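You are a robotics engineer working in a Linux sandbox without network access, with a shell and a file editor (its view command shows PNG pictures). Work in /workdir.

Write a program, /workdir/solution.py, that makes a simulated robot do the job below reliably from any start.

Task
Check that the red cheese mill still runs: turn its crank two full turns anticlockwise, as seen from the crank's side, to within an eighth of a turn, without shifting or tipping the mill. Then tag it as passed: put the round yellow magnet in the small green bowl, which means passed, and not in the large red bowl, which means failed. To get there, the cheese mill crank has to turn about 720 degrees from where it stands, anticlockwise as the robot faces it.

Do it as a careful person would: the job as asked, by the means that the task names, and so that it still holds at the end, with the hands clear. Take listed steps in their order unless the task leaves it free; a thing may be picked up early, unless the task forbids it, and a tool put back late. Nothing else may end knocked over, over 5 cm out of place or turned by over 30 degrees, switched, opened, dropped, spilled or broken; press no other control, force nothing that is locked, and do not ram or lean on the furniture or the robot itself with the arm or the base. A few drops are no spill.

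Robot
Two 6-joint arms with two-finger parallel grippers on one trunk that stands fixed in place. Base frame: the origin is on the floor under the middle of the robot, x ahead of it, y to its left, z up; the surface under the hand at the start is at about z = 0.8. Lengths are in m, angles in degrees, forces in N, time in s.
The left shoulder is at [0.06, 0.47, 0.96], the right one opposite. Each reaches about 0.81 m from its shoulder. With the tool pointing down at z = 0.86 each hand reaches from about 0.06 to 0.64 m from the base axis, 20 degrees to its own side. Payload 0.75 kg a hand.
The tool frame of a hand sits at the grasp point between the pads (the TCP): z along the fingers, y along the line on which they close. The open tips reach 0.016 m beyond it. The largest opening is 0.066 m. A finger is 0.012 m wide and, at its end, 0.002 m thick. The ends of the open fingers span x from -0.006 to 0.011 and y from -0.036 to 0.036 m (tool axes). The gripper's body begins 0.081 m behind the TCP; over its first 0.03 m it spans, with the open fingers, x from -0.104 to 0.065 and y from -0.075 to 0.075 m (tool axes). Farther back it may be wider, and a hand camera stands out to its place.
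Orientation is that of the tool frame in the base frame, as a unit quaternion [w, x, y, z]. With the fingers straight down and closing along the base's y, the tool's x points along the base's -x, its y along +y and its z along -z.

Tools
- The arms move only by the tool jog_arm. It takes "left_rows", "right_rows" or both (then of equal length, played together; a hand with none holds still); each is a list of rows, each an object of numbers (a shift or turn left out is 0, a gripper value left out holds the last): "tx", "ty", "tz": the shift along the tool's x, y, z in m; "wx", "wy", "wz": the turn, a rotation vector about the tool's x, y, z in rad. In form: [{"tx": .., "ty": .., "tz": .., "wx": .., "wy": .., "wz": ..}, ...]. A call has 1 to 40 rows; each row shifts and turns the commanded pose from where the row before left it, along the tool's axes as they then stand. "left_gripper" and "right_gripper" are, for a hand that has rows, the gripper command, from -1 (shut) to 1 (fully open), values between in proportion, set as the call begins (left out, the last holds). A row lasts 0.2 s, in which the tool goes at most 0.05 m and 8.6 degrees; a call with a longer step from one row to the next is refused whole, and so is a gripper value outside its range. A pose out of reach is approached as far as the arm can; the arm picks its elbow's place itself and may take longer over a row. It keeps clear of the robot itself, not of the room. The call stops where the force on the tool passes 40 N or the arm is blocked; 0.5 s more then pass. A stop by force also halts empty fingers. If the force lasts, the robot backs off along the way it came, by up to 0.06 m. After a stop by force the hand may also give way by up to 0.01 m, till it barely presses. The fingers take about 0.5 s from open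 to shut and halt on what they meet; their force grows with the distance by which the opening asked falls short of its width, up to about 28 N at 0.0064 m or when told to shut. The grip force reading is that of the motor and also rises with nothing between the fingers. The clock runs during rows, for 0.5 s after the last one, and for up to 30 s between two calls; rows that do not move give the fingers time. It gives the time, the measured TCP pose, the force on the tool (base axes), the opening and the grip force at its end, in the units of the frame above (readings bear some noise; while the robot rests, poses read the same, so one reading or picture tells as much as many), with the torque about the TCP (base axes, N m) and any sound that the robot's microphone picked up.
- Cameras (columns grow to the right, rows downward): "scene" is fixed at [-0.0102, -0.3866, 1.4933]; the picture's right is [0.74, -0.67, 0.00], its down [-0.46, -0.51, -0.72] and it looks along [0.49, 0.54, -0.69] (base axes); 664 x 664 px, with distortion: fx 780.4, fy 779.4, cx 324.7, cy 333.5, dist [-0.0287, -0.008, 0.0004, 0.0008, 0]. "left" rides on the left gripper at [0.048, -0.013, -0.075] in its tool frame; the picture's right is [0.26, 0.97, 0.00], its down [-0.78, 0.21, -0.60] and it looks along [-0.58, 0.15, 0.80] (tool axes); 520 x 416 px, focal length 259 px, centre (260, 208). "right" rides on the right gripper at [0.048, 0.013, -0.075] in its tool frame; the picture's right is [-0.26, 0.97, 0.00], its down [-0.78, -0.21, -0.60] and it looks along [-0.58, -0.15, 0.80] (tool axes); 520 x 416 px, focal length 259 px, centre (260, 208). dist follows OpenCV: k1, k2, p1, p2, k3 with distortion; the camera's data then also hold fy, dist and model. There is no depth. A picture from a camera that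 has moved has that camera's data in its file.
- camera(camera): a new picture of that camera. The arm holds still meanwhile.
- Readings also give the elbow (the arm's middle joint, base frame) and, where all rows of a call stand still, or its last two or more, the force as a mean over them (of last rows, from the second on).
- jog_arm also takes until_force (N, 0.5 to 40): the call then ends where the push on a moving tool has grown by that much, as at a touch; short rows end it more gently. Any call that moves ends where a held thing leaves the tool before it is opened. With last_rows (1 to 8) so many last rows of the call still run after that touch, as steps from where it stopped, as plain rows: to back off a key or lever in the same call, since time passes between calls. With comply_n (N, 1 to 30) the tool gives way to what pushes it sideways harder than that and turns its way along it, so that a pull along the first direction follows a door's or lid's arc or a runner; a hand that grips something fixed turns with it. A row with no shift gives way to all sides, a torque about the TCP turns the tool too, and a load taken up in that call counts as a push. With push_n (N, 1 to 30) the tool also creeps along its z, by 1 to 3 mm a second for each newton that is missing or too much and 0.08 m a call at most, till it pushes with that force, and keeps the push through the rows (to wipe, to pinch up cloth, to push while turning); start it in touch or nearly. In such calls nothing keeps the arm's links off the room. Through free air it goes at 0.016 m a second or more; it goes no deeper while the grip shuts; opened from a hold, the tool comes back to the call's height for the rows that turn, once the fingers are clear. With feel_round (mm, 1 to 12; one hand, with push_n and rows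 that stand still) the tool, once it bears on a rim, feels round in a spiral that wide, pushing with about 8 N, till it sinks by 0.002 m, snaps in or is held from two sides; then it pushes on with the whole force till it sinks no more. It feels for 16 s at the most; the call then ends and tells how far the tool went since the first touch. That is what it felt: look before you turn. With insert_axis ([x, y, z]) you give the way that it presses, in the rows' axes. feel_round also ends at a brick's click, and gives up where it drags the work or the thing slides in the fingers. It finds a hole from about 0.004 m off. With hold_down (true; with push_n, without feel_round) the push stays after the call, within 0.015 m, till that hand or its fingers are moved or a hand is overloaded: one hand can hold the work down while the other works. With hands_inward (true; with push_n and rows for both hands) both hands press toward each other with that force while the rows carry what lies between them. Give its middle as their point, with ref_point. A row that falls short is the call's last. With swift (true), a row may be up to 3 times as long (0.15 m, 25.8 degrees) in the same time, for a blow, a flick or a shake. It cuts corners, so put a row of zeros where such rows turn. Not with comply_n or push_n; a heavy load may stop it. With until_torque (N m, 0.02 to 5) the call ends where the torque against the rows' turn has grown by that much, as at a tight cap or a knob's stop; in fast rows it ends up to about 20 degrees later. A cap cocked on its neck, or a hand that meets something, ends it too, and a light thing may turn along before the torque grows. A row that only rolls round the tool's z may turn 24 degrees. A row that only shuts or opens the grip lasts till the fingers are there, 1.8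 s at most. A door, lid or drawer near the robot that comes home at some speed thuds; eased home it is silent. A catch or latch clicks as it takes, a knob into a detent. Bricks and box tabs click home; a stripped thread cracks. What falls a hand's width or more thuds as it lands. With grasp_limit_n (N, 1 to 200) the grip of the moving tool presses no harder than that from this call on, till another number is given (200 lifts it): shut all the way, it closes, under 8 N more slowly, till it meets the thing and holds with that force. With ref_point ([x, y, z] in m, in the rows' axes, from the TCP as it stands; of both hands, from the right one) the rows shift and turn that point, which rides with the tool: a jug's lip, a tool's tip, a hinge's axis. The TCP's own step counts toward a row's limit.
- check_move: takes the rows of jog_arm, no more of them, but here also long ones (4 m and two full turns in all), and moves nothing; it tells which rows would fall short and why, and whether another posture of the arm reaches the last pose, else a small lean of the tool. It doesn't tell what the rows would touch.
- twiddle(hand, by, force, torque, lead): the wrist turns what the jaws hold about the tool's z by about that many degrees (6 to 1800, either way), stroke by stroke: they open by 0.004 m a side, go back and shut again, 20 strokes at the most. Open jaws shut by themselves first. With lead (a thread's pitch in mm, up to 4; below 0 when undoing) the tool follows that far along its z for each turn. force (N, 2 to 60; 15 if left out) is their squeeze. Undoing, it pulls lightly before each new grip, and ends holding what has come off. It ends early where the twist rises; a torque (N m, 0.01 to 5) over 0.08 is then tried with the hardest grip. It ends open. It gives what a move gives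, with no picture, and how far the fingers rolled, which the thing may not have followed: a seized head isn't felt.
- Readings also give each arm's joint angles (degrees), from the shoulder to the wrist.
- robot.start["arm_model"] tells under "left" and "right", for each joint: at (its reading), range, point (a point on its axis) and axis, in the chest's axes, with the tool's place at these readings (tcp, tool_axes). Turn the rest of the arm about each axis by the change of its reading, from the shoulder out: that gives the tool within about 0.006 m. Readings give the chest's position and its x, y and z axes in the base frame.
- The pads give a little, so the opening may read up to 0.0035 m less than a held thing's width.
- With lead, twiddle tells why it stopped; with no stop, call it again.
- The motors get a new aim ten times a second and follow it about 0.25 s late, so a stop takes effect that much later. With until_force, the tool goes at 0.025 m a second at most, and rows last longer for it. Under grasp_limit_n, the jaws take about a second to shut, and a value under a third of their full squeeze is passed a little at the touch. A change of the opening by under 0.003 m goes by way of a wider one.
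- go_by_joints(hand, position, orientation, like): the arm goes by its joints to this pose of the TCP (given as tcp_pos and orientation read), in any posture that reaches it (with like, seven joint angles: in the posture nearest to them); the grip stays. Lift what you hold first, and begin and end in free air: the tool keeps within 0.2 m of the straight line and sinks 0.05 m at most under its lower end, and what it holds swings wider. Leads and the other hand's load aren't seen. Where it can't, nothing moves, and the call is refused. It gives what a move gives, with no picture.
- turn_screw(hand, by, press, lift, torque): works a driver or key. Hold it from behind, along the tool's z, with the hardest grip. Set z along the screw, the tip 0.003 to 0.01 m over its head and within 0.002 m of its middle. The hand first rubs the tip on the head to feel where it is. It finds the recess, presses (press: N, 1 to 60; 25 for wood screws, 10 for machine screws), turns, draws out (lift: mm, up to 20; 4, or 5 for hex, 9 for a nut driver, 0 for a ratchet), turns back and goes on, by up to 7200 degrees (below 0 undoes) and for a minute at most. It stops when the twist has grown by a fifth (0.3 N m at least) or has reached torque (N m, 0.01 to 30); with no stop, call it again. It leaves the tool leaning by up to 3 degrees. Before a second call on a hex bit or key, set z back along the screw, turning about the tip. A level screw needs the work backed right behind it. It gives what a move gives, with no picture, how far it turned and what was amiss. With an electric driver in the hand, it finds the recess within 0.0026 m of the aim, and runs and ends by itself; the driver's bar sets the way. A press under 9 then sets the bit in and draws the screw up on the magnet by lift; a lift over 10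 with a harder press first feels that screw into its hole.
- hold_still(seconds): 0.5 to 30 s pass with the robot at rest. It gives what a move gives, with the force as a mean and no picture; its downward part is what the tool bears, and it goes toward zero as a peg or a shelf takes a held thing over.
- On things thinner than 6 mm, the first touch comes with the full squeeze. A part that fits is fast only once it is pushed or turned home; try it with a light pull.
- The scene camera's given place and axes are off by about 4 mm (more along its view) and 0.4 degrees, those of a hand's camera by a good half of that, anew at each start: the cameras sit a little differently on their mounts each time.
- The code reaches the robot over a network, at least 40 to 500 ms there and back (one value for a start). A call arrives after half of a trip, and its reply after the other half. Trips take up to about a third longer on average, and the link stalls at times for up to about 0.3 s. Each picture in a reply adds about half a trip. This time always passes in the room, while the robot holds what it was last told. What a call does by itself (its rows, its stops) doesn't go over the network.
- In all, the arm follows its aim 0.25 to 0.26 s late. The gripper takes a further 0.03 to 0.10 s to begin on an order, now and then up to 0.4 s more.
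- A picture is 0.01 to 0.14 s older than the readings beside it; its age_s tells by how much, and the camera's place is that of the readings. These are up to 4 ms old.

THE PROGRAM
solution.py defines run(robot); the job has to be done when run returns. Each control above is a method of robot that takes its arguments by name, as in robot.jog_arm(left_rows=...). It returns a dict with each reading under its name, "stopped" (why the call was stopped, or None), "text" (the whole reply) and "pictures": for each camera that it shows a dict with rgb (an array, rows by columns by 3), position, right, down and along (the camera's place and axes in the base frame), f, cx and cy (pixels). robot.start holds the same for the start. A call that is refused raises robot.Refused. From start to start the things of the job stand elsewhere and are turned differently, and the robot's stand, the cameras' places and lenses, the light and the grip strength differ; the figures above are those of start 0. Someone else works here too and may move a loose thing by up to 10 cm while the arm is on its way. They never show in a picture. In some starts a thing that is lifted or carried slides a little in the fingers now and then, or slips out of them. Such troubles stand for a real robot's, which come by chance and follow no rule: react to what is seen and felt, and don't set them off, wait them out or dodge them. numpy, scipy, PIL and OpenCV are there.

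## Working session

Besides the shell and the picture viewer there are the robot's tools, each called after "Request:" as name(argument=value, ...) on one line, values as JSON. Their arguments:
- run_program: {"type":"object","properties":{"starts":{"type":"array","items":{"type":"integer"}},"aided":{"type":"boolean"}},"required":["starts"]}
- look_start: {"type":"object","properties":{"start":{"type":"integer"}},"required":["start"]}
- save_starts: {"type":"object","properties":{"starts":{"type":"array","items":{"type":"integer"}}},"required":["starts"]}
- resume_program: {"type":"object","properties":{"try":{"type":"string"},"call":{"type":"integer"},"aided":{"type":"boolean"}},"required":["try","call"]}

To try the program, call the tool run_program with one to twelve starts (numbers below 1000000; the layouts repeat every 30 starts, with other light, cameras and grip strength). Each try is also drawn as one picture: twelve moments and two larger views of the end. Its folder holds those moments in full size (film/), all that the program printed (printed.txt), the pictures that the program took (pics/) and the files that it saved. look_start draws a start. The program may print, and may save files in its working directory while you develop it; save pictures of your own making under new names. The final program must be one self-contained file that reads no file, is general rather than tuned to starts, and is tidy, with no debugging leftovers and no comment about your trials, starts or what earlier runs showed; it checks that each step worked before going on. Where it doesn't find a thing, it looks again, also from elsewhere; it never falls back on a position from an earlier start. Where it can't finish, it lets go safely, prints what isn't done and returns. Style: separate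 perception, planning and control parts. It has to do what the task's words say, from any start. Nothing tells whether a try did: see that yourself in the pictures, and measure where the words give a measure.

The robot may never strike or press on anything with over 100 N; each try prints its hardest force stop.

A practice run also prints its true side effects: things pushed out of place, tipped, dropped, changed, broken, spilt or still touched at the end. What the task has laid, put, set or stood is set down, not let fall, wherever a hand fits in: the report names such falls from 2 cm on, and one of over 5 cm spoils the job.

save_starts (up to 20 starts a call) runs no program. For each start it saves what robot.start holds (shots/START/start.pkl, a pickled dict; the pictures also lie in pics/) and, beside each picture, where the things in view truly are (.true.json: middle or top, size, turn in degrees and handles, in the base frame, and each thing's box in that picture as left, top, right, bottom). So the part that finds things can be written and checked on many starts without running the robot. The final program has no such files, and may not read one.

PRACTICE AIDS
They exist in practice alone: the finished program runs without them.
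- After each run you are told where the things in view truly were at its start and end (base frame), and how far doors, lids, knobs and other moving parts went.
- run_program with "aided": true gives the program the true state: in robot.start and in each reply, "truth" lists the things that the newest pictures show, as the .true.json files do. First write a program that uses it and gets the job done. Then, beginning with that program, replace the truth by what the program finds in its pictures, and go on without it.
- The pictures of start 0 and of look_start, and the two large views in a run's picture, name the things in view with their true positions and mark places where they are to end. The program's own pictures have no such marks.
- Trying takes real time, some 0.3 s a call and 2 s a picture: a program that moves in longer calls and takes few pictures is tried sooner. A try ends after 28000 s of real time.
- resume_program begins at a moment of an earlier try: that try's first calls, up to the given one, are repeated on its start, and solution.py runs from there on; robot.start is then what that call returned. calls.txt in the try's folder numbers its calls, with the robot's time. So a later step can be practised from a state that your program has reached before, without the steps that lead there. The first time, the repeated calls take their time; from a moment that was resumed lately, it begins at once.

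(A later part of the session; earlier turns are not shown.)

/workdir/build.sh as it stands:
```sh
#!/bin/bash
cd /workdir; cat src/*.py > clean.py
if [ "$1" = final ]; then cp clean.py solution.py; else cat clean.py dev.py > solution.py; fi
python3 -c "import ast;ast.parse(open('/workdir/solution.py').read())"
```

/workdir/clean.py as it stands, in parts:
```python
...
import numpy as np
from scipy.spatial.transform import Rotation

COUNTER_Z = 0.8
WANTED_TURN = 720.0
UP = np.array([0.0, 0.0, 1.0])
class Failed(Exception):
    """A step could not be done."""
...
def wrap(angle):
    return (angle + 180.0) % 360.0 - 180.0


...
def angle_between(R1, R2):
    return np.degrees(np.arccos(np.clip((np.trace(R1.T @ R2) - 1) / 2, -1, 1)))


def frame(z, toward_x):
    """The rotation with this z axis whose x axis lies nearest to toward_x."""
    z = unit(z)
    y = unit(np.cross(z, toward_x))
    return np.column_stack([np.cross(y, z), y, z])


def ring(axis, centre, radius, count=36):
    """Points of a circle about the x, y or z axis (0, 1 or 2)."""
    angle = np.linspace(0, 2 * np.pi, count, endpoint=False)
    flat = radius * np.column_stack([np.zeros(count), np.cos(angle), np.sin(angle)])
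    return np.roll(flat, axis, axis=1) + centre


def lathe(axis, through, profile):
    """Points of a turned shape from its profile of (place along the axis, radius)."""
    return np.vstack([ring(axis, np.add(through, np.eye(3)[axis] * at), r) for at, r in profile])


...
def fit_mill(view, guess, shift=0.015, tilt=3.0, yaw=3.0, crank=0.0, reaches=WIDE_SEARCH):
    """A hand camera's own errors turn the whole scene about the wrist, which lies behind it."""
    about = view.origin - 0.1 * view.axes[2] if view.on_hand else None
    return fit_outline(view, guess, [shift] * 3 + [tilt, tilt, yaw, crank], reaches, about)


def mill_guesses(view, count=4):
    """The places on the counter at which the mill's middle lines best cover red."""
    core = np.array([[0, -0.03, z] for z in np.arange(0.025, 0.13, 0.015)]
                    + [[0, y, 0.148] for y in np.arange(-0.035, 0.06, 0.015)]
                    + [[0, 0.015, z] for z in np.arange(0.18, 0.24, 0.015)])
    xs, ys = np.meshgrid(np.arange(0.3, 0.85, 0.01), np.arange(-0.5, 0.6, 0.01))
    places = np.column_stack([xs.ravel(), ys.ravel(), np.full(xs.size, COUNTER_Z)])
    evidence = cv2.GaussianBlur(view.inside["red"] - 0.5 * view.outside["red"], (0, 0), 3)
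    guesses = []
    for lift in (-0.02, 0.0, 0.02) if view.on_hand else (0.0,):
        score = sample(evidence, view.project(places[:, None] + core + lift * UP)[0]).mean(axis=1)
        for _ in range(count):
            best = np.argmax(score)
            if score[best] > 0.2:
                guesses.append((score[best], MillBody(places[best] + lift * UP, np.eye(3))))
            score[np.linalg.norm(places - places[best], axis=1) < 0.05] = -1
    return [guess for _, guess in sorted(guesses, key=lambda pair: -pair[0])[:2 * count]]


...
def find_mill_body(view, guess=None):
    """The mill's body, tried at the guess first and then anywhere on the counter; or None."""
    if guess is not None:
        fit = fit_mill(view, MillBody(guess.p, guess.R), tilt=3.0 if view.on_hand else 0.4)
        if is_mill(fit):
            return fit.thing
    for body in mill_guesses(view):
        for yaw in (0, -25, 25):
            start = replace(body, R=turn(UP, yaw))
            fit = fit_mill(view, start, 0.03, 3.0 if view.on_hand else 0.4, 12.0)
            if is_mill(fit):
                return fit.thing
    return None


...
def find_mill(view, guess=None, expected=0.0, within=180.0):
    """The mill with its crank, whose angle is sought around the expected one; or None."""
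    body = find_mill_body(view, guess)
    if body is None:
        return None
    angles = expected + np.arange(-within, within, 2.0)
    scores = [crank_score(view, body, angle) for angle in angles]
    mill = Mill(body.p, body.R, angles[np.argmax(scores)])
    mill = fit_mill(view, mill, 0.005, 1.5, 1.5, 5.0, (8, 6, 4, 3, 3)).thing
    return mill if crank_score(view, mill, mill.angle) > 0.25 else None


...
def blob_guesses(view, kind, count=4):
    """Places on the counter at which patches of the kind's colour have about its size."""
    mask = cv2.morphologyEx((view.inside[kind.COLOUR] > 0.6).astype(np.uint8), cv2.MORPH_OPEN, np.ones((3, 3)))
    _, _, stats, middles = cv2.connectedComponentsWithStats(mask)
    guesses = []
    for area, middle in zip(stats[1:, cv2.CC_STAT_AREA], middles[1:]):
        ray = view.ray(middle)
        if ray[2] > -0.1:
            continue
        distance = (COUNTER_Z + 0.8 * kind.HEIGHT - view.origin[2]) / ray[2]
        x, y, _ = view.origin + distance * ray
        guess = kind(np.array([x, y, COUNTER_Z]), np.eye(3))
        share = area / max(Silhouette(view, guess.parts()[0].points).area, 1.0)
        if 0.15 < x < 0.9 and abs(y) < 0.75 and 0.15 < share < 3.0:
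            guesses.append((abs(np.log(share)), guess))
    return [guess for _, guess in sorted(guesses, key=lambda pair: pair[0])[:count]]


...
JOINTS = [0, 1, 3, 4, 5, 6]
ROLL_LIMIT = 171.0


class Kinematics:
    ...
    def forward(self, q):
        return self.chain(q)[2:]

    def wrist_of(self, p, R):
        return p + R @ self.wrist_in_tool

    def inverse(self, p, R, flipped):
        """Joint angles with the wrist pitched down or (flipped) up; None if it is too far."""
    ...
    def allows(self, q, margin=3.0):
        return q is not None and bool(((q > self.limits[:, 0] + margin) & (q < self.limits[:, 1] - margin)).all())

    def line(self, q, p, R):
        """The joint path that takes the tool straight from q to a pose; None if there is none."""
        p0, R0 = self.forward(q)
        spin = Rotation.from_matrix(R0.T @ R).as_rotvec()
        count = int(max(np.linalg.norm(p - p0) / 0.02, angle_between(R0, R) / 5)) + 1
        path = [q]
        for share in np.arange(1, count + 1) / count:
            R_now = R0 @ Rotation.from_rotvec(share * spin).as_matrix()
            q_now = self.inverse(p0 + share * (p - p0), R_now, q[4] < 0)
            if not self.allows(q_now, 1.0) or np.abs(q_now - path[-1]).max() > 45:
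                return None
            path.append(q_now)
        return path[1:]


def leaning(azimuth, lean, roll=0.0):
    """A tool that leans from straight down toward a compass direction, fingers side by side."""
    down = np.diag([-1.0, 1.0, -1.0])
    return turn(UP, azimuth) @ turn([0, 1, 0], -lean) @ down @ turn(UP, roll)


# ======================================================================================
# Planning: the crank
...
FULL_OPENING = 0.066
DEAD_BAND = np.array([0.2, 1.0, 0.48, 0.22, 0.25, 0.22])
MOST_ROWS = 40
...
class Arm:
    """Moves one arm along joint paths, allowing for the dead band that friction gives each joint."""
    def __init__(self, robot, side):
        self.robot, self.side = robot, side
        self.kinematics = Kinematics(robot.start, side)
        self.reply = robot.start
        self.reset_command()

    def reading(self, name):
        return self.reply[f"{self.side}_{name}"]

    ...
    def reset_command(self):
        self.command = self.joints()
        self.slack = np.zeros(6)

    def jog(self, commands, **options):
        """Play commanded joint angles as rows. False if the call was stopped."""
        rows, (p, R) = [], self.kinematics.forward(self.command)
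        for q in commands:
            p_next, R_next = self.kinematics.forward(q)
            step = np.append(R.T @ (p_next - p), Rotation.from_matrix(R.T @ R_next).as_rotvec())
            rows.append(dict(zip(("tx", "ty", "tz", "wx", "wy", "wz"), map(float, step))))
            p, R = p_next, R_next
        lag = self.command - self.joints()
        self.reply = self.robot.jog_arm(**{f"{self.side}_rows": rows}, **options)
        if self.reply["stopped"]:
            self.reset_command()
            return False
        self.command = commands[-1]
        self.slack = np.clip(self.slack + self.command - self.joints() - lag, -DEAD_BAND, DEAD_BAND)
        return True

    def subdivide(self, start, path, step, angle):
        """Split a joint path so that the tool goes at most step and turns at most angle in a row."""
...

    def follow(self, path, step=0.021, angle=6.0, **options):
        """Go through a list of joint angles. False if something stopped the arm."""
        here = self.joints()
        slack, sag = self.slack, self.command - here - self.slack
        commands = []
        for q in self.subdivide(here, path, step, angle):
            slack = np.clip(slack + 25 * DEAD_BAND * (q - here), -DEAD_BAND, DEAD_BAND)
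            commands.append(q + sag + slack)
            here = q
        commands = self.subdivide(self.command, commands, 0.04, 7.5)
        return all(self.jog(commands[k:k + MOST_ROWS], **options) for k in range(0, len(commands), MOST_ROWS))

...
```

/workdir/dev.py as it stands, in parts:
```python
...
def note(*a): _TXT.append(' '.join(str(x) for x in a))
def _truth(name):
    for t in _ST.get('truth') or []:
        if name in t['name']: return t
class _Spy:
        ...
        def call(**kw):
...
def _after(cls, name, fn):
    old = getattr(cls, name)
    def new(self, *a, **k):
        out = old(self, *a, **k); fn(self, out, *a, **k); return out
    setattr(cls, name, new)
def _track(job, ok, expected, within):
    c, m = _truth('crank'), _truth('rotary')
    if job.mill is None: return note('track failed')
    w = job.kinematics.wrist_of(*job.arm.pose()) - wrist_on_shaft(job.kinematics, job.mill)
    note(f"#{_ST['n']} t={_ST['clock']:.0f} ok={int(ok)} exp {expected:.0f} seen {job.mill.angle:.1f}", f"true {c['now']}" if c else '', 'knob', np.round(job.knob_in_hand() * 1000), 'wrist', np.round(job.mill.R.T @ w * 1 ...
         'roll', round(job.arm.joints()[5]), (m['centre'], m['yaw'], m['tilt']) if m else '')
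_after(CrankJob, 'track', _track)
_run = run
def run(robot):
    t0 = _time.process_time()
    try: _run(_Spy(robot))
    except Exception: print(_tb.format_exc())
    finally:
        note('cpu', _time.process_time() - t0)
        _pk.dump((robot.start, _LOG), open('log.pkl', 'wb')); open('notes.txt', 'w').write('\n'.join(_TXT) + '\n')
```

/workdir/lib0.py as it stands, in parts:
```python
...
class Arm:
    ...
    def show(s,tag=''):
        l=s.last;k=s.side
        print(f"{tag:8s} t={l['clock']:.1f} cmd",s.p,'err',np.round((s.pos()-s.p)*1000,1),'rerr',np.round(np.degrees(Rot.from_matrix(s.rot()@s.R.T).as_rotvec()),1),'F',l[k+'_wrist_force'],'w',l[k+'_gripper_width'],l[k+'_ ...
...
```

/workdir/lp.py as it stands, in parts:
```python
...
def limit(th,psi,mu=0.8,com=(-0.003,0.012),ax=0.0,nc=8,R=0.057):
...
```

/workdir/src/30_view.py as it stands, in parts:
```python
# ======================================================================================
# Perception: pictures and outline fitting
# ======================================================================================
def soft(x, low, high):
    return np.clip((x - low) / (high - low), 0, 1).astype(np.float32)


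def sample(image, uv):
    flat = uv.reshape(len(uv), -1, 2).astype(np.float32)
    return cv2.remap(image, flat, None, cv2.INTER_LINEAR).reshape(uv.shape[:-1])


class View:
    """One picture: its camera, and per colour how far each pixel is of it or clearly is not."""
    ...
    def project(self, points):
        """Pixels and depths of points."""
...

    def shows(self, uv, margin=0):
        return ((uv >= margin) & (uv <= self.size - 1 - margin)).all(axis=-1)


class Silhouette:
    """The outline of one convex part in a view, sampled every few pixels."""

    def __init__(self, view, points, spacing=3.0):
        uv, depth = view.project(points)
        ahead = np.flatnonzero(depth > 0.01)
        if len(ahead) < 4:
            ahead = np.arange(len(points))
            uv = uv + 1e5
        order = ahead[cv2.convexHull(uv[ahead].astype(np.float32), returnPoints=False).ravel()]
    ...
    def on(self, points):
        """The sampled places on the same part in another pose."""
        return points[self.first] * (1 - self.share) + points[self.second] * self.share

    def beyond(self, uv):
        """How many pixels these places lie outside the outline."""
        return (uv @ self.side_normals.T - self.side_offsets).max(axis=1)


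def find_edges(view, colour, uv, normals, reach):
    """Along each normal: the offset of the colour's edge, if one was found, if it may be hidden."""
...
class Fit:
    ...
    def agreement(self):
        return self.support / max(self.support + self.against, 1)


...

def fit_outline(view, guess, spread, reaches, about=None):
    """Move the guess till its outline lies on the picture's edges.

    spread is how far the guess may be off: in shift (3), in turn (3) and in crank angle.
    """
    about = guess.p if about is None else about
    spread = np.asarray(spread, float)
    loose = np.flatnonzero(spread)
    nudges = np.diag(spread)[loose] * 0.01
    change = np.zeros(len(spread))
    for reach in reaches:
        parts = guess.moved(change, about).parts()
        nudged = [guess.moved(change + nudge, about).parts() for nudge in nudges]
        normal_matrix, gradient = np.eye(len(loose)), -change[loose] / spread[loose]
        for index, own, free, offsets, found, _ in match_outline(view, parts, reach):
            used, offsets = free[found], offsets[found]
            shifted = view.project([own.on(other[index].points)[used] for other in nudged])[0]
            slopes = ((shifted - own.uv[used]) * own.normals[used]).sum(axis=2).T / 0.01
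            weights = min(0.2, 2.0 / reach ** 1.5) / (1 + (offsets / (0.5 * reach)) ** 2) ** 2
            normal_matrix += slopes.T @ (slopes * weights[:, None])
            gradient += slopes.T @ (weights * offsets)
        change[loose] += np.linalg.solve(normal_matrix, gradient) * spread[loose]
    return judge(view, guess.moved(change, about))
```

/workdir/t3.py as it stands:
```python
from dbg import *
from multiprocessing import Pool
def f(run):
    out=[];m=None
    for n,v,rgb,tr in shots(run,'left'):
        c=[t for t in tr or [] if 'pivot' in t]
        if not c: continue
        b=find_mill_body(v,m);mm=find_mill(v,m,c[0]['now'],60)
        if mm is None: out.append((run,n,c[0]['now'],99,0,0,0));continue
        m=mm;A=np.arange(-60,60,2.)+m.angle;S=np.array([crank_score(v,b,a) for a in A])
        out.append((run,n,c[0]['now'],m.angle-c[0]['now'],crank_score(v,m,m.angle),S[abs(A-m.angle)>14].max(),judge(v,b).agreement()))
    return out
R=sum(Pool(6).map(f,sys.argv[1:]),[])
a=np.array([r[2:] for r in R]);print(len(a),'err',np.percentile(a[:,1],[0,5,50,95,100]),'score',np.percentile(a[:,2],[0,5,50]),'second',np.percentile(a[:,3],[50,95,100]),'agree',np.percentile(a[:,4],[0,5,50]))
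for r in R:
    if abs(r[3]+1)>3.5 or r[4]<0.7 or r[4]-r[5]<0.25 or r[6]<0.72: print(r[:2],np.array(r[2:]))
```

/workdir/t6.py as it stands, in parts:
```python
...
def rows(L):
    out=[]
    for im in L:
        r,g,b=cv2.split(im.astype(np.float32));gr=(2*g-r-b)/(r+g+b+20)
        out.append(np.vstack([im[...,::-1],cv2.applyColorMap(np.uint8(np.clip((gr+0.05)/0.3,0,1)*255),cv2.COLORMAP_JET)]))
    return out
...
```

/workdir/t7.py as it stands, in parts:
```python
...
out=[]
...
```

```bash
cd /workdir && cat > src/20_things.py <<'E'
# ======================================================================================
# Perception: the things, as convex parts of one colour each
# ======================================================================================

@dataclass(frozen=True)
class Part:
    """The convex hull of some points; one in front is covered by no other part."""
    colour: str
    points: np.ndarray
    in_front: bool = False


@dataclass(frozen=True)
class Thing:
    """Something that stands on the counter; its own frame has its origin there, z up."""
    p: np.ndarray
    R: np.ndarray

    def place(self, points):
        return np.asarray(points) @ self.R.T + self.p

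    def parts(self):
        return [Part(colour, self.place(points)) for colour, points in self.PARTS]

    def shifted(self, shift):
        return replace(self, p=self.p + shift)

    def moved(self, change, about):
        """Shifted by change[:3] and turned about a point by the rotation vector change[3:6]."""
        spin = Rotation.from_rotvec(change[3:6], degrees=True).as_matrix()
        return replace(self, p=about + spin @ (self.p - about) + change[:3], R=spin @ self.R)


class MillBody(Thing):
    """The mill without its crank, which lies on the -x side."""
    RADIUS = 0.0573
    SHAFT_Z = 0.148
    FOOT = np.array([0.0, -0.0305, 0.0])
    PARTS = [
        ("red", lathe(2, FOOT, [(0.0125, 0.0515), (0.053, 0.026)])),
        ("red", lathe(2, FOOT, [(0.048, 0.0275), (0.135, 0.0243)])),
        ("red", lathe(1, [0, 0, SHAFT_Z], [(-0.05, 0.041), (0.073, 0.041)])),
        ("red", np.vstack([ring(2, [x, y, z], 0.008, 8) for x in (-0.024, 0.024)
                           for y in (-0.0095, 0.0385) for z in (0.18, 0.245)])),
        ("black", lathe(2, FOOT, [(0.001, RADIUS), (0.0165, RADIUS)])),
    ]


@dataclass(frozen=True)
class Mill(MillBody):
    """The mill with its crank, whose angle counts anticlockwise from hanging down."""
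    angle: float

    CRANK_RADIUS = 0.06
    ROD_X = -0.056
    KNOB_X = -0.088
    KNOB = lathe(0, np.zeros(3), [(-0.021, 0.0073), (-0.018, 0.0103), (0.018, 0.0103), (0.02, 0.009)])

    def parts(self):
        return super().parts() + [Part("black", self.knob_points(self.angle), in_front=True)]

    def moved(self, change, about):
        return replace(super().moved(change, about), angle=self.angle + change[6])

    def axis(self):
        """The shaft's direction, out of the mill."""
        return -self.R[:, 0]

    def hub(self):
        """The middle of the circle that the knob runs on."""
        return self.place([self.KNOB_X, 0, self.SHAFT_Z])

    def radial(self, angle):
        return self.R @ [0, -np.sin(np.radians(angle)), -np.cos(np.radians(angle))]

    def knob(self, angle):
        return self.hub() + self.CRANK_RADIUS * self.radial(angle)

    def knob_points(self, angle):
        return self.knob(angle) + self.KNOB @ self.R.T

    def rod_points(self, angle):
        """The stretch of the steel rod that lies before the red drum."""
        start = self.place([self.ROD_X, 0, self.SHAFT_Z])
        return start + np.outer(np.linspace(0.005, 0.035, 10), self.radial(angle))


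class Magnet(Thing):
    NAME, COLOUR, RADIUS, HEIGHT = "magnet", "yellow", 0.015, 0.009
    PARTS = [(COLOUR, lathe(2, np.zeros(3), [(0.001, 0.0125), (0.004, 0.0147), (0.0075, 0.0148), (HEIGHT, 0.0134)]))]


class GreenBowl(Thing):
    """Known by its rim alone, as its glazed outside mirrors the counter."""
    NAME, COLOUR, RADIUS, HEIGHT = "green bowl", "green", 0.0445, 0.041
    PARTS = [(COLOUR, lathe(2, np.zeros(3), [(0.037, 0.0425), (HEIGHT, RADIUS)]))]


class RedBowl(Thing):
    NAME, COLOUR, RADIUS, HEIGHT = "red bowl", "red", 0.085, 0.071
    PARTS = [(COLOUR, lathe(2, np.zeros(3), [(0.002, 0.036), (0.02, 0.061), (0.066, 0.084), (HEIGHT, RADIUS)]))]


E
cat > src/40_find.py <<'E'
# ======================================================================================
# Perception: finding the mill
# ======================================================================================

WIDE_SEARCH = (40, 30, 22, 16, 12, 8, 6, 4, 3, 3)
FINE_SEARCH = (8, 6, 4, 3, 3)


def fit_mill(view, guess, shift, tilt, yaw, crank=0.0, reaches=WIDE_SEARCH):
    """A hand camera's own errors turn the whole scene about the wrist, which lies behind it."""
    about = view.origin - 0.1 * view.axes[2] if view.on_hand else guess.p
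    tilt = tilt if view.on_hand else 0.4
    return fit_outline(view, guess, [shift] * 3 + [tilt, tilt, yaw, crank], reaches, about)


def mill_guesses(view, count=4):
    """The places on the counter at which the mill's middle lines best cover red."""
    core = np.array([[0, -0.03, z] for z in np.arange(0.025, 0.13, 0.015)]
                    + [[0, y, MillBody.SHAFT_Z] for y in np.arange(-0.035, 0.06, 0.015)]
                    + [[0, 0.015, z] for z in np.arange(0.18, 0.24, 0.015)])
    xs, ys = np.meshgrid(np.arange(0.3, 0.85, 0.01), np.arange(-0.5, 0.6, 0.01))
    places = np.column_stack([xs.ravel(), ys.ravel(), np.full(xs.size, COUNTER_Z)])
    evidence = cv2.GaussianBlur(view.inside["red"] - 0.5 * view.outside["red"], (0, 0), 3)
    scored = []
    for lift in (-0.02, 0.0, 0.02) if view.on_hand else (0.0,):
        score = sample(evidence, view.project(places[:, None] + core + lift * UP)[0]).mean(axis=1)
        for _ in range(count):
            best = np.argmax(score)
            if score[best] > 0.2:
                scored.append((score[best], places[best] + lift * UP))
            score[np.linalg.norm(places - places[best], axis=1) < 0.05] = -1
    scored.sort(key=lambda pair: -pair[0])
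    return [MillBody(place, turn(UP, yaw)) for _, place in scored[:2 * count] for yaw in (0, -25, 25)]


def mill_body_at(view, guess, shift=0.015, yaw=3.0):
    """The mill's body if it shows, upright, near the guess; else None."""
    fit = fit_mill(view, MillBody(guess.p, guess.R), shift, 3.0, yaw)
    upright = fit.thing.R[2, 2] > np.cos(np.radians(15))
    return fit.thing if upright and fit.support >= 80 and fit.agreement() >= 0.7 else None


def find_mill_body(view, guess=None):
    """The mill's body, tried at the guess first and then anywhere on the counter; or None."""
    body = None if guess is None else mill_body_at(view, guess)
    for other in mill_guesses(view) if body is None else []:
        body = body or mill_body_at(view, other, 0.03, 12.0)
    return body


def crank_score(view, mill, angle):
    """How well the black knob and the steel rod show at this angle; about 1.5 at best."""
    knob = Silhouette(view, mill.knob_points(angle))
    if view.shows(knob.uv, 4).mean() < 0.6:
        return -1.0
    offsets, found, _ = find_edges(view, "black", knob.uv, knob.normals, 4)
    cap = mill.knob(angle) + ring(0, [-0.018, 0, 0], 0.005, 12) @ mill.R.T
    cap_is_light = soft(np.median(view.at(view.brightness, cap)), 0.35, 0.7)
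    rod, across = mill.rod_points(angle), 0.008 * mill.radial(angle + 90)
    one_side, middle, other_side = (view.at(view.inside["red"], rod + side * across) for side in (-1, 0, 1))
    rod_shows = ((one_side + other_side) / 2 - middle).mean()
    return (found * (1 - np.abs(offsets) / 8)).mean() - cap_is_light + 0.5 * rod_shows


def find_mill(view, guess, expected, within):
    """The mill with its crank, whose angle is sought around the expected one; or None."""
    body = find_mill_body(view, guess)
    if body is None:
        return None
    mill = Mill(body.p, body.R, expected)
    angle = max(expected + np.arange(-within, within, 2.0), key=lambda a: crank_score(view, mill, a))
    mill = fit_mill(view, replace(mill, angle=angle), 0.005, 1.5, 1.5, 5.0, FINE_SEARCH).thing
    return mill if crank_score(view, mill, mill.angle) > 0.6 else None


E
cat > src/45_round.py <<'E'
# ======================================================================================
# Perception: finding the magnet and the bowls
# ======================================================================================

def outline_of(view, thing):
    return Silhouette(view, thing.parts()[0].points)


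def patches(view, colour):
    """The area and the middle of each patch of a colour."""
    mask = cv2.morphologyEx((view.inside[colour] > 0.6).astype(np.uint8), cv2.MORPH_OPEN, np.ones((3, 3)))
    _, _, stats, middles = cv2.connectedComponentsWithStats(mask)
    return zip(stats[1:, cv2.CC_STAT_AREA], middles[1:])


def patch_guesses(view, kind, count=4):
    """Places on the counter at which patches of the kind's colour have about its size."""
    scored = []
    for area, middle in patches(view, kind.COLOUR):
        ray = view.ray(middle)
        if ray[2] > -0.1:
            continue
        x, y, _ = view.origin + ray * (COUNTER_Z + 0.8 * kind.HEIGHT - view.origin[2]) / ray[2]
        guess = kind(np.array([x, y, COUNTER_Z]), np.eye(3))
        share = area / max(outline_of(view, guess).area, 1.0)
        if 0.15 < x < 0.9 and abs(y) < 0.75 and 0.15 < share < 3.0:
            scored.append((abs(np.log(share)), guess))
    scored.sort(key=lambda pair: pair[0])
    return [guess for _, guess in scored[:count]]


def fit_round(view, guess):
    """The thing fitted from this guess and a score for it, which is 0 if it does not convince."""
    radius = np.sqrt(outline_of(view, guess).area / np.pi)
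    reaches = [int(np.clip(share * radius, 2, 45)) for share in 0.7 * 0.68 ** np.arange(9)]
    spread = [0.03, 0.03, 0.015, 2.0, 2.0, 0] if view.on_hand else [0.04, 0.04, 0.004, 0, 0, 0]
    fit = fit_outline(view, guess, spread, reaches, guess.p)
    outline = outline_of(view, fit.thing).uv
    shown = fit.support / max(len(outline), 1)
    on_counter = abs(fit.thing.p[2] - COUNTER_Z) < (0.06 if view.on_hand else 0.025)
    if not (on_counter and shown >= 0.35 and fit.agreement() >= 0.65):
        return fit.thing, 0.0
    within = 0.4 * outline.mean(axis=0) + 0.6 * outline
    filled, empty = (sample(maps[guess.COLOUR], within).sum() for maps in (view.inside, view.outside))
    return fit.thing, shown * fit.agreement() * (filled > 2 * empty)


def find_round(view, kind, guess=None):
    """The magnet or a bowl, wherever it stands on the counter; or None."""
    guesses = patch_guesses(view, kind)
    if guess is not None and view.shows(view.project(guess.p)[0], -100):
        guesses.append(kind(guess.p, np.eye(3)))
    thing, score = max((fit_round(view, start) for start in guesses), key=lambda pair: pair[1], default=(None, 0))
    return thing if score > 0 else None


def magnet_shows_in(view, bowl):
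    """Whether a good part of the magnet shows through the bowl's opening."""
    opening, whole = outline_of(view, bowl), outline_of(view, Magnet(bowl.p, bowl.R)).area
    return any(0.3 < area / whole < 2.5 and opening.beyond(middle[None])[0] < -0.2 * np.sqrt(whole)
               for area, middle in patches(view, Magnet.COLOUR))


class Layout:
    """Where the things stand. All of them shift along with the error of the working hand."""

    HAND_ERROR = 0.04

    def __init__(self, mill):
        self.things = {MillBody: MillBody(np.append(mill.p[:2], COUNTER_Z), mill.R)}
        self.offset = np.zeros(3)
        self.tagged = False

    def __getitem__(self, kind):
        return self.things[kind]

    def counter_z(self):
        return COUNTER_Z + self.offset[2]

    def shift(self, shift):
        self.things = {kind: thing.shifted(shift) for kind, thing in self.things.items()}
        self.offset = self.offset + shift

    def update(self, view, aim=None):
        """Take in a view and return the kinds seen in it. The kind aimed at is taken as it is seen."""
        found = {kind: find_round(view, kind, self.things.get(kind)) for kind in (Magnet, GreenBowl, RedBowl)}
        found[MillBody] = mill_body_at(view, self[MillBody]) if view.on_hand else find_mill_body(view, self[MillBody])
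        found = {kind: thing for kind, thing in found.items() if thing is not None}
        if GreenBowl in found and magnet_shows_in(view, found[GreenBowl]):
            self.tagged = True
        if aim in found:
            shift = found[aim].p - self[aim].p
            self.shift(shift if np.linalg.norm(shift) < self.HAND_ERROR else shift * UP)
        for kind, thing in found.items():
            if not view.on_hand:
                self.things[kind] = thing.shifted(self.offset)
            elif kind is aim:
                self.things[kind] = thing
            elif kind not in self.things or np.linalg.norm((thing.p - self[kind].p)[:2]) > self.HAND_ERROR:
                self.things[kind] = replace(thing, p=np.append(thing.p[:2], self.counter_z()))
        return set(found)


E
python3 - <<'E'
s=open('/workdir/src/30_view.py').read()
s=s.replace('''    def shows(self, uv, margin=0):
        return ((uv >= margin) & (uv <= self.size - 1 - margin)).all(axis=-1)
''','''    def shows(self, uv, margin=0):
        return ((uv >= margin) & (uv <= self.size - 1 - margin)).all(axis=-1)

    def at(self, image, points):
        return sample(image, self.project(points)[0])

    def black_out(self, points):
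        """Treat what lies in the outline of these points as a part of the robot."""
        outline = cv2.convexHull(self.project(points)[0].astype(np.int32))
        for image in [self.brightness, *self.inside.values(), *self.outside.values()]:
            cv2.fillConvexPoly(image, outline, 0.0)
        cv2.fillConvexPoly(self.inside["black"], outline, 1.0)
''')
s=s.replace("def fit_outline(view, guess, spread, reaches, about=None):","def fit_outline(view, guess, spread, reaches, about):").replace("    about = guess.p if about is None else about\n","")
open('/workdir/src/30_view.py','w').write(s)

s=open('/workdir/src/50_kin.py').read()
s=s[:s.index("# ======================================================================================\n# Planning: the crank")]
old=s[s.index("    def line(self"):s.index("def leaning")]
new='''    def line(self, q, p, R):
        """The joint path that takes the tool straight from q to a pose; None if there is none.

        A joint that would pass its limit by a few degrees stays at the limit.
        """
        p0, R0 = self.forward(q)
        spin = Rotation.from_matrix(R0.T @ R).as_rotvec()
        count = int(max(np.linalg.norm(p - p0) / 0.02, angle_between(R0, R) / 5)) + 1
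        path = [q]
        for share in np.arange(1, count + 1) / count:
            R_now = R0 @ Rotation.from_rotvec(share * spin).as_matrix()
            q_now = self.inverse(p0 + share * (p - p0), R_now, q[4] < 0)
            if q_now is None:
                return None
            q_now = path[-1] + wrap(q_now - path[-1])
            if not self.allows(q_now, -8.0) or np.abs(q_now - path[-1]).max() > 45:
                return None
            path.append(np.clip(q_now, self.limits[:, 0] + 3, self.limits[:, 1] - 3))
        return path[1:]


'''
s=s.replace(old,new)
s=s.replace('''def leaning(azimuth, lean, roll=0.0):
    """A tool that leans from straight down toward a compass direction, fingers side by side."""
    down = np.diag([-1.0, 1.0, -1.0])
    return turn(UP, azimuth) @ turn([0, 1, 0], -lean) @ down @ turn(UP, roll)''','''def leaning(azimuth, lean):
    """A tool that leans from straight down toward a compass direction, fingers side by side."""
    return turn(UP, azimuth) @ turn([0, 1, 0], -lean) @ np.diag([-1.0, 1.0, -1.0])''')
s=s.replace("ROLL_LIMIT = 171.0\n","")
open('/workdir/src/50_kin.py','w').write(s)
E
cat > src/55_crankplan.py <<'E'
# ======================================================================================
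# Planning: the crank
# ======================================================================================

ROLL_LIMIT = 171.0
MIDDLE_ROLL = -25.0
FORK_MIDDLE, OFF_FINGER, ON_FINGER = 0.0, 0.011, 0.021


def knob_place(angle, side):
    """Where the knob is to lie in the tool frame, side being its place between the fingers.

    The finger slides a little outward while the knob rises and inward after it has passed the top,
    so that the friction between them steadies the mill instead of twisting it.
    """
    return np.array([0.005 * np.cos(np.radians(angle + 15)), side, 0.0])


class CrankPlanner:
    """Leads the open fingers round the crank's circle, by the wrist's joints alone if it can."""

    def __init__(self, kinematics, mill, q):
        self.kinematics, self.mill, self.roll = kinematics, mill, q[5]
        self.p, self.R = kinematics.forward(q)
        self.wrist = kinematics.wrist_of(self.p, self.R)

    def knob_in_hand(self, standoff=0.0):
        return self.R.T @ (self.mill.knob(self.mill.angle) + standoff * self.mill.axis() - self.p)

    def miss(self, standoff):
        """How far the fork is from standing so far before the knob."""
        return np.linalg.norm(self.knob_in_hand(standoff) - knob_place(self.mill.angle, FORK_MIDDLE))

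    def wrist_on_shaft(self, standoff=0.0):
        length = np.linalg.norm([0, ON_FINGER, 0] - self.kinematics.wrist_in_tool)
        return self.mill.hub() + self.mill.axis() * (np.sqrt(length ** 2 - Mill.CRANK_RADIUS ** 2) + standoff)

    def wrist_astray(self):
        miss = self.mill.R.T @ (self.wrist - self.wrist_on_shaft())
        return abs(miss[0]) > 0.007 or np.linalg.norm(miss[1:]) > 0.022

    def knob_astray(self):
        """How far the knob lies outward of its place on the finger."""
        return self.knob_in_hand()[0] - knob_place(self.mill.angle, ON_FINGER)[0]

    def joints(self, angle, in_hand, wrist, near_roll, standoff=0.0):
        """Joint angles that have the knob at in_hand, and the roll that would set the finger square.

        Where a joint's limit is in the way, the roll stops at it or the wrist yields toward the knob.
        """
        kinematics, mill = self.kinematics, self.mill
        own = frame(in_hand - kinematics.wrist_in_tool, [1, 0, 0])
        knob = mill.knob(angle) + standoff * mill.axis()
        for give in np.arange(0.0, 0.061, 0.005):
            place, lead, square = wrist + give * mill.radial(angle), 0.0, None
            for _ in range(2):
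                R = frame(knob - place, mill.radial(angle + lead)) @ own.T
                q = kinematics.inverse(place - R @ kinematics.wrist_in_tool, R, flipped=True)
                if q is None:
                    raise Failed("the crank is out of reach")
                roll = near_roll + wrap(q[5] - near_roll)
                square = roll if square is None else square
                q[5] = np.clip(roll, -ROLL_LIMIT, ROLL_LIMIT)
                lead = q[5] - roll
            if kinematics.allows(q):
                return q, square
        raise Failed("the crank is out of reach")

    def fork_before_knob(self, standoff):
        """With the roll that leaves room for a stroke."""
        in_hand = knob_place(self.mill.angle, FORK_MIDDLE)
        return [self.joints(self.mill.angle, in_hand, self.wrist_on_shaft(standoff), MIDDLE_ROLL, standoff)[0]]

    def let_go(self):
        """Take the finger off the knob."""
        x, y, z = self.knob_in_hand()
        return [self.joints(self.mill.angle, np.array([x, min(y, OFF_FINGER), z]), self.wrist, self.roll)[0]]

    def reseat(self):
        """Put the finger right while it is off the knob, so that it does not drag the mill."""
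        wrist = self.wrist_on_shaft() if self.wrist_astray() else self.wrist
        in_hand = knob_place(self.mill.angle, OFF_FINGER)
        return self.let_go() + [self.joints(self.mill.angle, in_hand, wrist, self.roll)[0]]

    def push(self, step):
        """The path that pushes the knob on, the angle that it reaches, and if the roll has run out."""
        path, roll, astray = [], self.roll, np.array([self.knob_astray(), 0, 0])
        for share in np.linspace(0, 1, 7)[1:]:
            angle = self.mill.angle + share * step
            q, roll = self.joints(angle, knob_place(angle, ON_FINGER) + (1 - share) * astray, self.wrist, roll)
            path.append(q)
            if roll > ROLL_LIMIT:
                break
        return path, angle, roll > ROLL_LIMIT


E
cat > src/60_reach.py <<'E'
# ======================================================================================
# Planning: reaching among the things
# ======================================================================================

PICK_OPENING, RELEASE_OPENING = 0.054, 0.038
FINGERTIP = np.array([[-0.004, 0.0, 0.016], [0.009, 0.0, 0.016]])
BOWL_WALL = np.array([[0.0, 0.0], [0.5, 0.0], [1.0, 1.0]])
BOWL_HALF_THICKNESS = 0.003
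MILL_BALLS = np.array([[0, -0.03, 0.0, 0.06], [0, -0.03, 0.06, 0.035], [0, -0.03, 0.09, 0.035],
                       [0, -0.03, 0.148, 0.05], [0, 0.01, 0.148, 0.05], [0, 0.05, 0.148, 0.05],
                       [0, 0.015, 0.215, 0.052], [-0.056, 0, 0.125, 0.03], [-0.088, 0, 0.088, 0.028]])


def block(low, high):
    steps = [np.linspace(a, b, int((b - a) / 0.02) + 2) for a, b in zip(low, high)]
    return np.stack(np.meshgrid(*steps), axis=-1).reshape(-1, 3)


HAND_BODY = np.vstack([block((-0.03, -0.075, -0.11), (0.03, 0.075, -0.08)),
                       block((-0.125, -0.025, -0.14), (-0.05, 0.025, -0.085)),
                       block((0.04, -0.025, -0.1), (0.065, 0.025, -0.075)),
                       block((-0.04, -0.045, -0.23), (0.04, 0.045, -0.11))])


def finger_points(opening):
    """Both fingers in the tool frame; they widen and thicken behind their tips."""
    return np.array([[0.0025 + across * min(0.0065 + 0.4 * back, 0.03),
                      side * (opening / 2 + outer * min(0.002 + 0.32 * back, 0.022)), 0.016 - back]
                     for back in np.arange(0, 0.1, 0.004)
                     for across in (-1, 0, 1) for outer in (0, 1) for side in (-1, 1)])


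def distance_to(thing, points):
    """The least distance between the points and a bowl or the mill, with its crank hanging down."""
    if isinstance(thing, MillBody):
        return (cdist(points, thing.place(MILL_BALLS[:, :3])) - MILL_BALLS[:, 3]).min()
    x, y, z = (points - thing.p).T
    flat, wall = np.column_stack([np.hypot(x, y), z]), BOWL_WALL * [thing.RADIUS, thing.HEIGHT]
    gaps = []
    for start, side in zip(wall, np.diff(wall, axis=0)):
        along = np.clip((flat - start) @ side / (side @ side), 0, 1)
        gaps.append(np.linalg.norm(flat - start - along[:, None] * side, axis=1).min())
    return min(gaps) - BOWL_HALF_THICKNESS


def room(layout, p, R, fingers, into=None):
    """The hand's distance from the things and the counter; the fingers may go into one of them.

    Nothing is known of the space behind the farthest thing, so a wall is taken to stand there.
    """
    body, fingers = HAND_BODY @ R.T + p, fingers @ R.T + p
    hand = np.vstack([body, fingers])
    wall = max(thing.p[0] + thing.RADIUS for thing in layout.things.values())
    gaps = [wall - hand[:, 0].max(), (body if into else hand)[:, 2].min() - layout.counter_z()]
    gaps += [distance_to(thing, body if kind is into else hand)
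             for kind, thing in layout.things.items() if kind is not Magnet]
    return min(gaps)


def pick_offset(lean):
    """From the magnet's foot to the TCP, with the fingertips just over the counter; and a cost."""
    tips = FINGERTIP @ leaning(0, lean).T
    return np.array([-tips[:, 0].mean(), 0, 0.001 - tips[:, 2].min()]), 0.00015 * abs(lean)


def place_offset(lean, held):
    """From the bowl's foot to the TCP, with the held points as deep in it as the fingers allow."""
    R, bowl = leaning(0, lean), GreenBowl(np.zeros(3), np.eye(3))
    magnet = held @ R.T
    points = np.vstack([magnet, finger_points(RELEASE_OPENING) @ R.T])
    foot = np.append(magnet[:, :2].mean(axis=0), magnet[:, 2].min())
    for height in np.arange(0.007, 0.06, 0.001):
        for ahead in np.sign(lean) * np.array([0.0, 0.004, 0.008, 0.012]):
            offset = np.array([ahead, 0, height]) - foot
            if distance_to(bowl, points + offset) > 0.003:
                return offset, height
    raise Failed("the hand does not fit into the bowl")


def viewing_offset(lean):
    """From a spot on the counter to a TCP from which the camera sees it past the fingers."""
    return leaning(0, lean) @ [0.02, 0, -0.25], 0.0002 * abs(lean - 15)


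@dataclass(frozen=True)
class Reach:
    """How the tool comes at a spot: along the fingers, to end at an offset from it."""
    R: np.ndarray
    offset: np.ndarray
    merit: float

    def pose(self, spot, standoff=0.0):
        return spot + self.offset - standoff * self.R[:, 2], self.R


class ReachPlanner:
    """Plans poses and routes for one arm, wrist pitched down, that keep the hand off the things."""

    LEANS = (-20, -10, 0, 10, 20, 25, 30, 35, 40, 45, 50, 55)
    LEAST_ROOM, AMPLE_ROOM = 0.006, 0.03

    def __init__(self, kinematics, layout, fingers):
        self.kinematics, self.layout, self.fingers = kinematics, layout, fingers

    def joints(self, p, R, spare=0.008):
        """Joint angles for a pose, with so much of the arm's length to spare; or None."""
        arm = self.kinematics
        if np.linalg.norm(arm.wrist_of(p, R) - arm.shoulder) > arm.upper_arm + arm.forearm - spare:
            return None
        q = arm.inverse(p, R, flipped=False)
        return q if arm.allows(q, 8.0) and q[4] > 12 else None

    def room_for(self, reach, spot, into, standoff, spare=0.008):
        """The least room on the way in from the standoff; -1 if the arm cannot go it."""
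        poses = [reach.pose(spot, back) for back in np.linspace(0, standoff, 3)]
        if any(self.joints(p, R, spare) is None for p, R in poses):
            return -1.0
        return min(room(self.layout, p, R, self.fingers, into) for p, R in poses)

    def best_reach(self, spot, offset_for, into=None, standoff=0.0):
        """The reach with the most room, the least cost and the least twisted wrist; or None."""
        best = None
        for lean in self.LEANS:
            offset, cost = offset_for(lean)
            for azimuth in range(-180, 180, 10):
                reach = Reach(leaning(azimuth, lean), turn(UP, azimuth) @ offset, 0.0)
                q = self.joints(*reach.pose(spot))
                if q is None:
                    continue
                merit = -cost - 0.00005 * (abs(q[3]) + abs(q[5]))
                if best is None or merit + self.AMPLE_ROOM > best.merit:
                    free = min(self.room_for(reach, spot, into, standoff), self.AMPLE_ROOM)
                    if free > self.LEAST_ROOM and (best is None or merit + free > best.merit):
                        best = replace(reach, merit=merit + free)
        return best

    def route(self, start, p, R):
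        """A joint path to a pose, drawn back at both ends as far as it takes to pass the things."""
        arm, end = self.kinematics, self.joints(p, R, 0.0)
        if end is None:
            return None
        for lift in np.arange(0.0, 0.21, 0.02):
            legs = [arm.line(q, p - lift * R[:, 2], R) for q in (start, end) for p, R in [arm.forward(q)]]
            if None in legs:
                continue
            crossing = np.linspace(legs[0][-1], legs[1][-1], 25)
            if min(room(self.layout, *arm.forward(q), self.fingers) for q in crossing) > 0.02:
                return legs[0] + legs[1][::-1] + [end]
        return None


E
sed -i 's/^from scipy.spatial.transform import Rotation/from scipy.spatial.distance import cdist\nfrom scipy.spatial.transform import Rotation/' src/10_head.py
rm src/80_crank.py; cat > src/80_crank.py <<'E'
# ======================================================================================
# Control: turning the crank
# ======================================================================================

class CrankJob:
    """Turns the crank in strokes, each as long as the wrist can roll, and looks after every step."""

    STEP = 30.0
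    CLOSE_ENOUGH = 6.0
    ALLOWED_ERROR = 20.0
    MOST_STROKES = 10
    CLEAR = 0.065
    STAGING = (np.array([0.26, 0.15, 1.06]), leaning(0, 65))
    VIEWPOINTS = [(np.array([0.26, y, z]), leaning(azimuth, 65))
                  for y, z, azimuth in ((0.15, 0.97, 0), (0.05, 0.97, -10), (0.25, 0.97, 5), (0.1, 1.03, 0))]

    def __init__(self, arm):
        self.arm = arm
        self.mill = self.first = None

    def turned(self):
        return 0.0 if self.first is None else self.mill.angle - self.first.angle

    def left_to_turn(self):
        return WANTED_TURN - self.turned()

    def planner(self):
        return CrankPlanner(self.arm.kinematics, self.mill, self.arm.joints())

    def go_to(self, pose):
        self.arm.follow([self.arm.kinematics.inverse(*pose, flipped=True)])

    def track(self, expected, within):
        """Look at the mill again. False if it or its crank does not show."""
        mill = find_mill(self.arm.look(), self.mill, expected, within)
        self.mill = mill or self.mill
        return mill is not None

    def watch(self, expected, within):
        if not self.track(expected, within):
            raise Failed("the crank is not where it should be")

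    def survey(self):
        """Find the mill from well back, looking along the counter from several places."""
        for pose in self.VIEWPOINTS:
            self.go_to(pose)
            if self.track(0.0 if self.mill is None else self.mill.angle, 180):
                return
        raise Failed("the mill's crank was not found")

    def engage(self):
        """Bring the open fingers round the knob by stages, each of them checked by a look."""
        for standoff, step, tolerance in ((self.CLEAR, 0.021, 0.02), (0.045, 0.008, 0.01), (0.0, 0.006, 0.014)):
            for _ in range(3):
                self.arm.follow(self.planner().fork_before_knob(standoff), step)
                self.watch(self.mill.angle, 60)
                miss = self.planner().miss(standoff)
                if miss < tolerance or (miss > 0.03 and standoff < self.CLEAR):
                    break
            if miss >= tolerance:
                raise Failed("the fingers do not line up with the knob")

    def stroke(self):
        roll_has_run_out = False
        while not roll_has_run_out and self.left_to_turn() > self.CLOSE_ENOUGH:
            planner = self.planner()
            if abs(planner.knob_astray()) > 0.0045 or planner.wrist_astray():
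                self.arm.follow(planner.reseat(), 0.004)
                self.watch(self.mill.angle, 20)
            before = self.mill.angle
            path, angle, roll_has_run_out = self.planner().push(min(self.STEP, self.left_to_turn()))
            self.arm.follow(path, 0.006)
            self.watch(angle, 20)
            if not roll_has_run_out and self.mill.angle - before < 0.3 * (angle - before):
                raise Failed("the crank does not follow the finger")

    def disengage(self):
        """Take the finger off the knob and draw back along the shaft."""
        planner = self.planner()
        ahead = (planner.p - self.mill.hub()) @ self.mill.axis()
        if ahead < 0.03:
            self.arm.move(planner.p + 0.008 * planner.R[:, 1], planner.R, 0.004)
        p, R = self.arm.pose()
        self.arm.move(p + max(self.CLEAR - ahead, 0.0) * self.mill.axis(), R, 0.008)

    def turn(self):
        trouble = "too many strokes"
        for _ in range(self.MOST_STROKES):
            try:
                self.engage()
                self.stroke()
            except Failed as failure:
                trouble = failure
            self.disengage()
            if not self.track(self.mill.angle, 180):
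                self.survey()
            if self.left_to_turn() < -2 * self.ALLOWED_ERROR:
                raise Failed("the crank went too far")
            if self.left_to_turn() < self.ALLOWED_ERROR:
                return
        raise Failed(trouble)

    def run(self):
        """The fingers can only point level at the mill with the wrist flipped."""
        self.arm.change_posture(*self.STAGING, flipped=True)
        try:
            self.survey()
            self.first = self.mill
            self.turn()
            self.survey()
        finally:
            self.go_to(self.STAGING)
            self.arm.change_posture(*self.arm.rest, flipped=False)
        shift = np.linalg.norm((self.mill.hub() - self.first.hub())[:2])
        if shift > 0.02:
            print(f"The mill stands {shift:.2f} m from where it was.")


E
cat > src/85_tag.py <<'E'
# ======================================================================================
# Control: putting the magnet in the green bowl
# ======================================================================================

class TagJob:
    """Finds the magnet and the bowls, picks the magnet up, sets it down and looks that it is in."""

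    ATTEMPTS = 7
    SEARCH_SPOTS = [(0.5, -0.25), (0.5, -0.02), (0.35, -0.2), (0.35, 0.08), (0.62, -0.2), (0.5, -0.45),
                    (0.62, -0.02), (0.35, -0.42), (0.35, 0.28)]
    PICK_STAGES = ((0.09, 0.015), (0.03, 0.006), (0.0, 0.004))
    PLACE_STAGES = ((0.11, 0.015), (0.065, 0.005))

    def __init__(self, robot, arms, mill):
        self.robot, self.arms, self.arm = robot, arms, arms[0]
        self.layout = Layout(mill)
        self.held = None

    def planner(self, arm=None):
        fingers = finger_points(PICK_OPENING if self.held is None else RELEASE_OPENING)
        points = fingers if self.held is None else np.vstack([fingers, self.held])
        return ReachPlanner((arm or self.arm).kinematics, self.layout, points)

    def check_hold(self):
        if self.held is not None and not self.grips_magnet():
            self.held = None
            raise Failed("the magnet slipped from the fingers")

    def grips_magnet(self):
        return 0.018 < self.arm.opening() < 2 * Magnet.RADIUS + 0.005

    def follow(self, path, step):
        try:
            self.arm.follow(path, step)
        finally:
            self.check_hold()

    def move(self, p, R, step):
        self.follow(self.arm.line_to(p, R), step)

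    def travel(self, p, R):
        path = self.planner().route(self.arm.joints(), p, R)
        if path is None:
            raise Failed("there is no way for the hand past the things")
        self.follow(path, 0.021)

    def look(self, camera, aim=None):
        view = look(self.robot, camera)
        if self.held is not None:
            p, R = self.arm.pose()
            middle = self.held.mean(axis=0)
            view.black_out((middle + 1.4 * (self.held - middle)) @ R.T + p)
        return self.layout.update(view, aim)

    def use(self, arm):
        """Go on with this arm; the other one rests."""
        if arm is not self.arm:
            self.travel(*self.arm.rest)
            self.layout.shift(-self.layout.offset)
            self.arm = arm

    def look_at_spot(self, spot):
        for arm in self.arms if self.held is None else [self.arm]:
            reach = self.planner(arm).best_reach(spot, viewing_offset)
            if reach is not None:
                self.use(arm)
                self.travel(*reach.pose(spot))
                return self.look(arm.side)
        return set()

    def search(self, wanted):
        """Look for these kinds by the scene camera, then by a hand from one place after another."""
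        missing = set(wanted) - self.look("scene")
        spots = [self.layout[kind].p for kind in (GreenBowl, Magnet, RedBowl) if kind in self.layout.things]
        for spot in spots + [np.array([x, y, COUNTER_Z]) for x, y in self.SEARCH_SPOTS]:
            if not missing or self.layout.tagged:
                return
            missing -= self.look_at_spot(spot)
        for kind in missing - {RedBowl} if not self.layout.tagged else ():
            raise Failed(f"the {kind.NAME} was not found")

    def choose_arm(self):
        """The arm that does best at the harder of the two reaches."""
        held = self.magnet_in_hand(leaning(0, 20), pick_offset(20)[0])
        merits = {}
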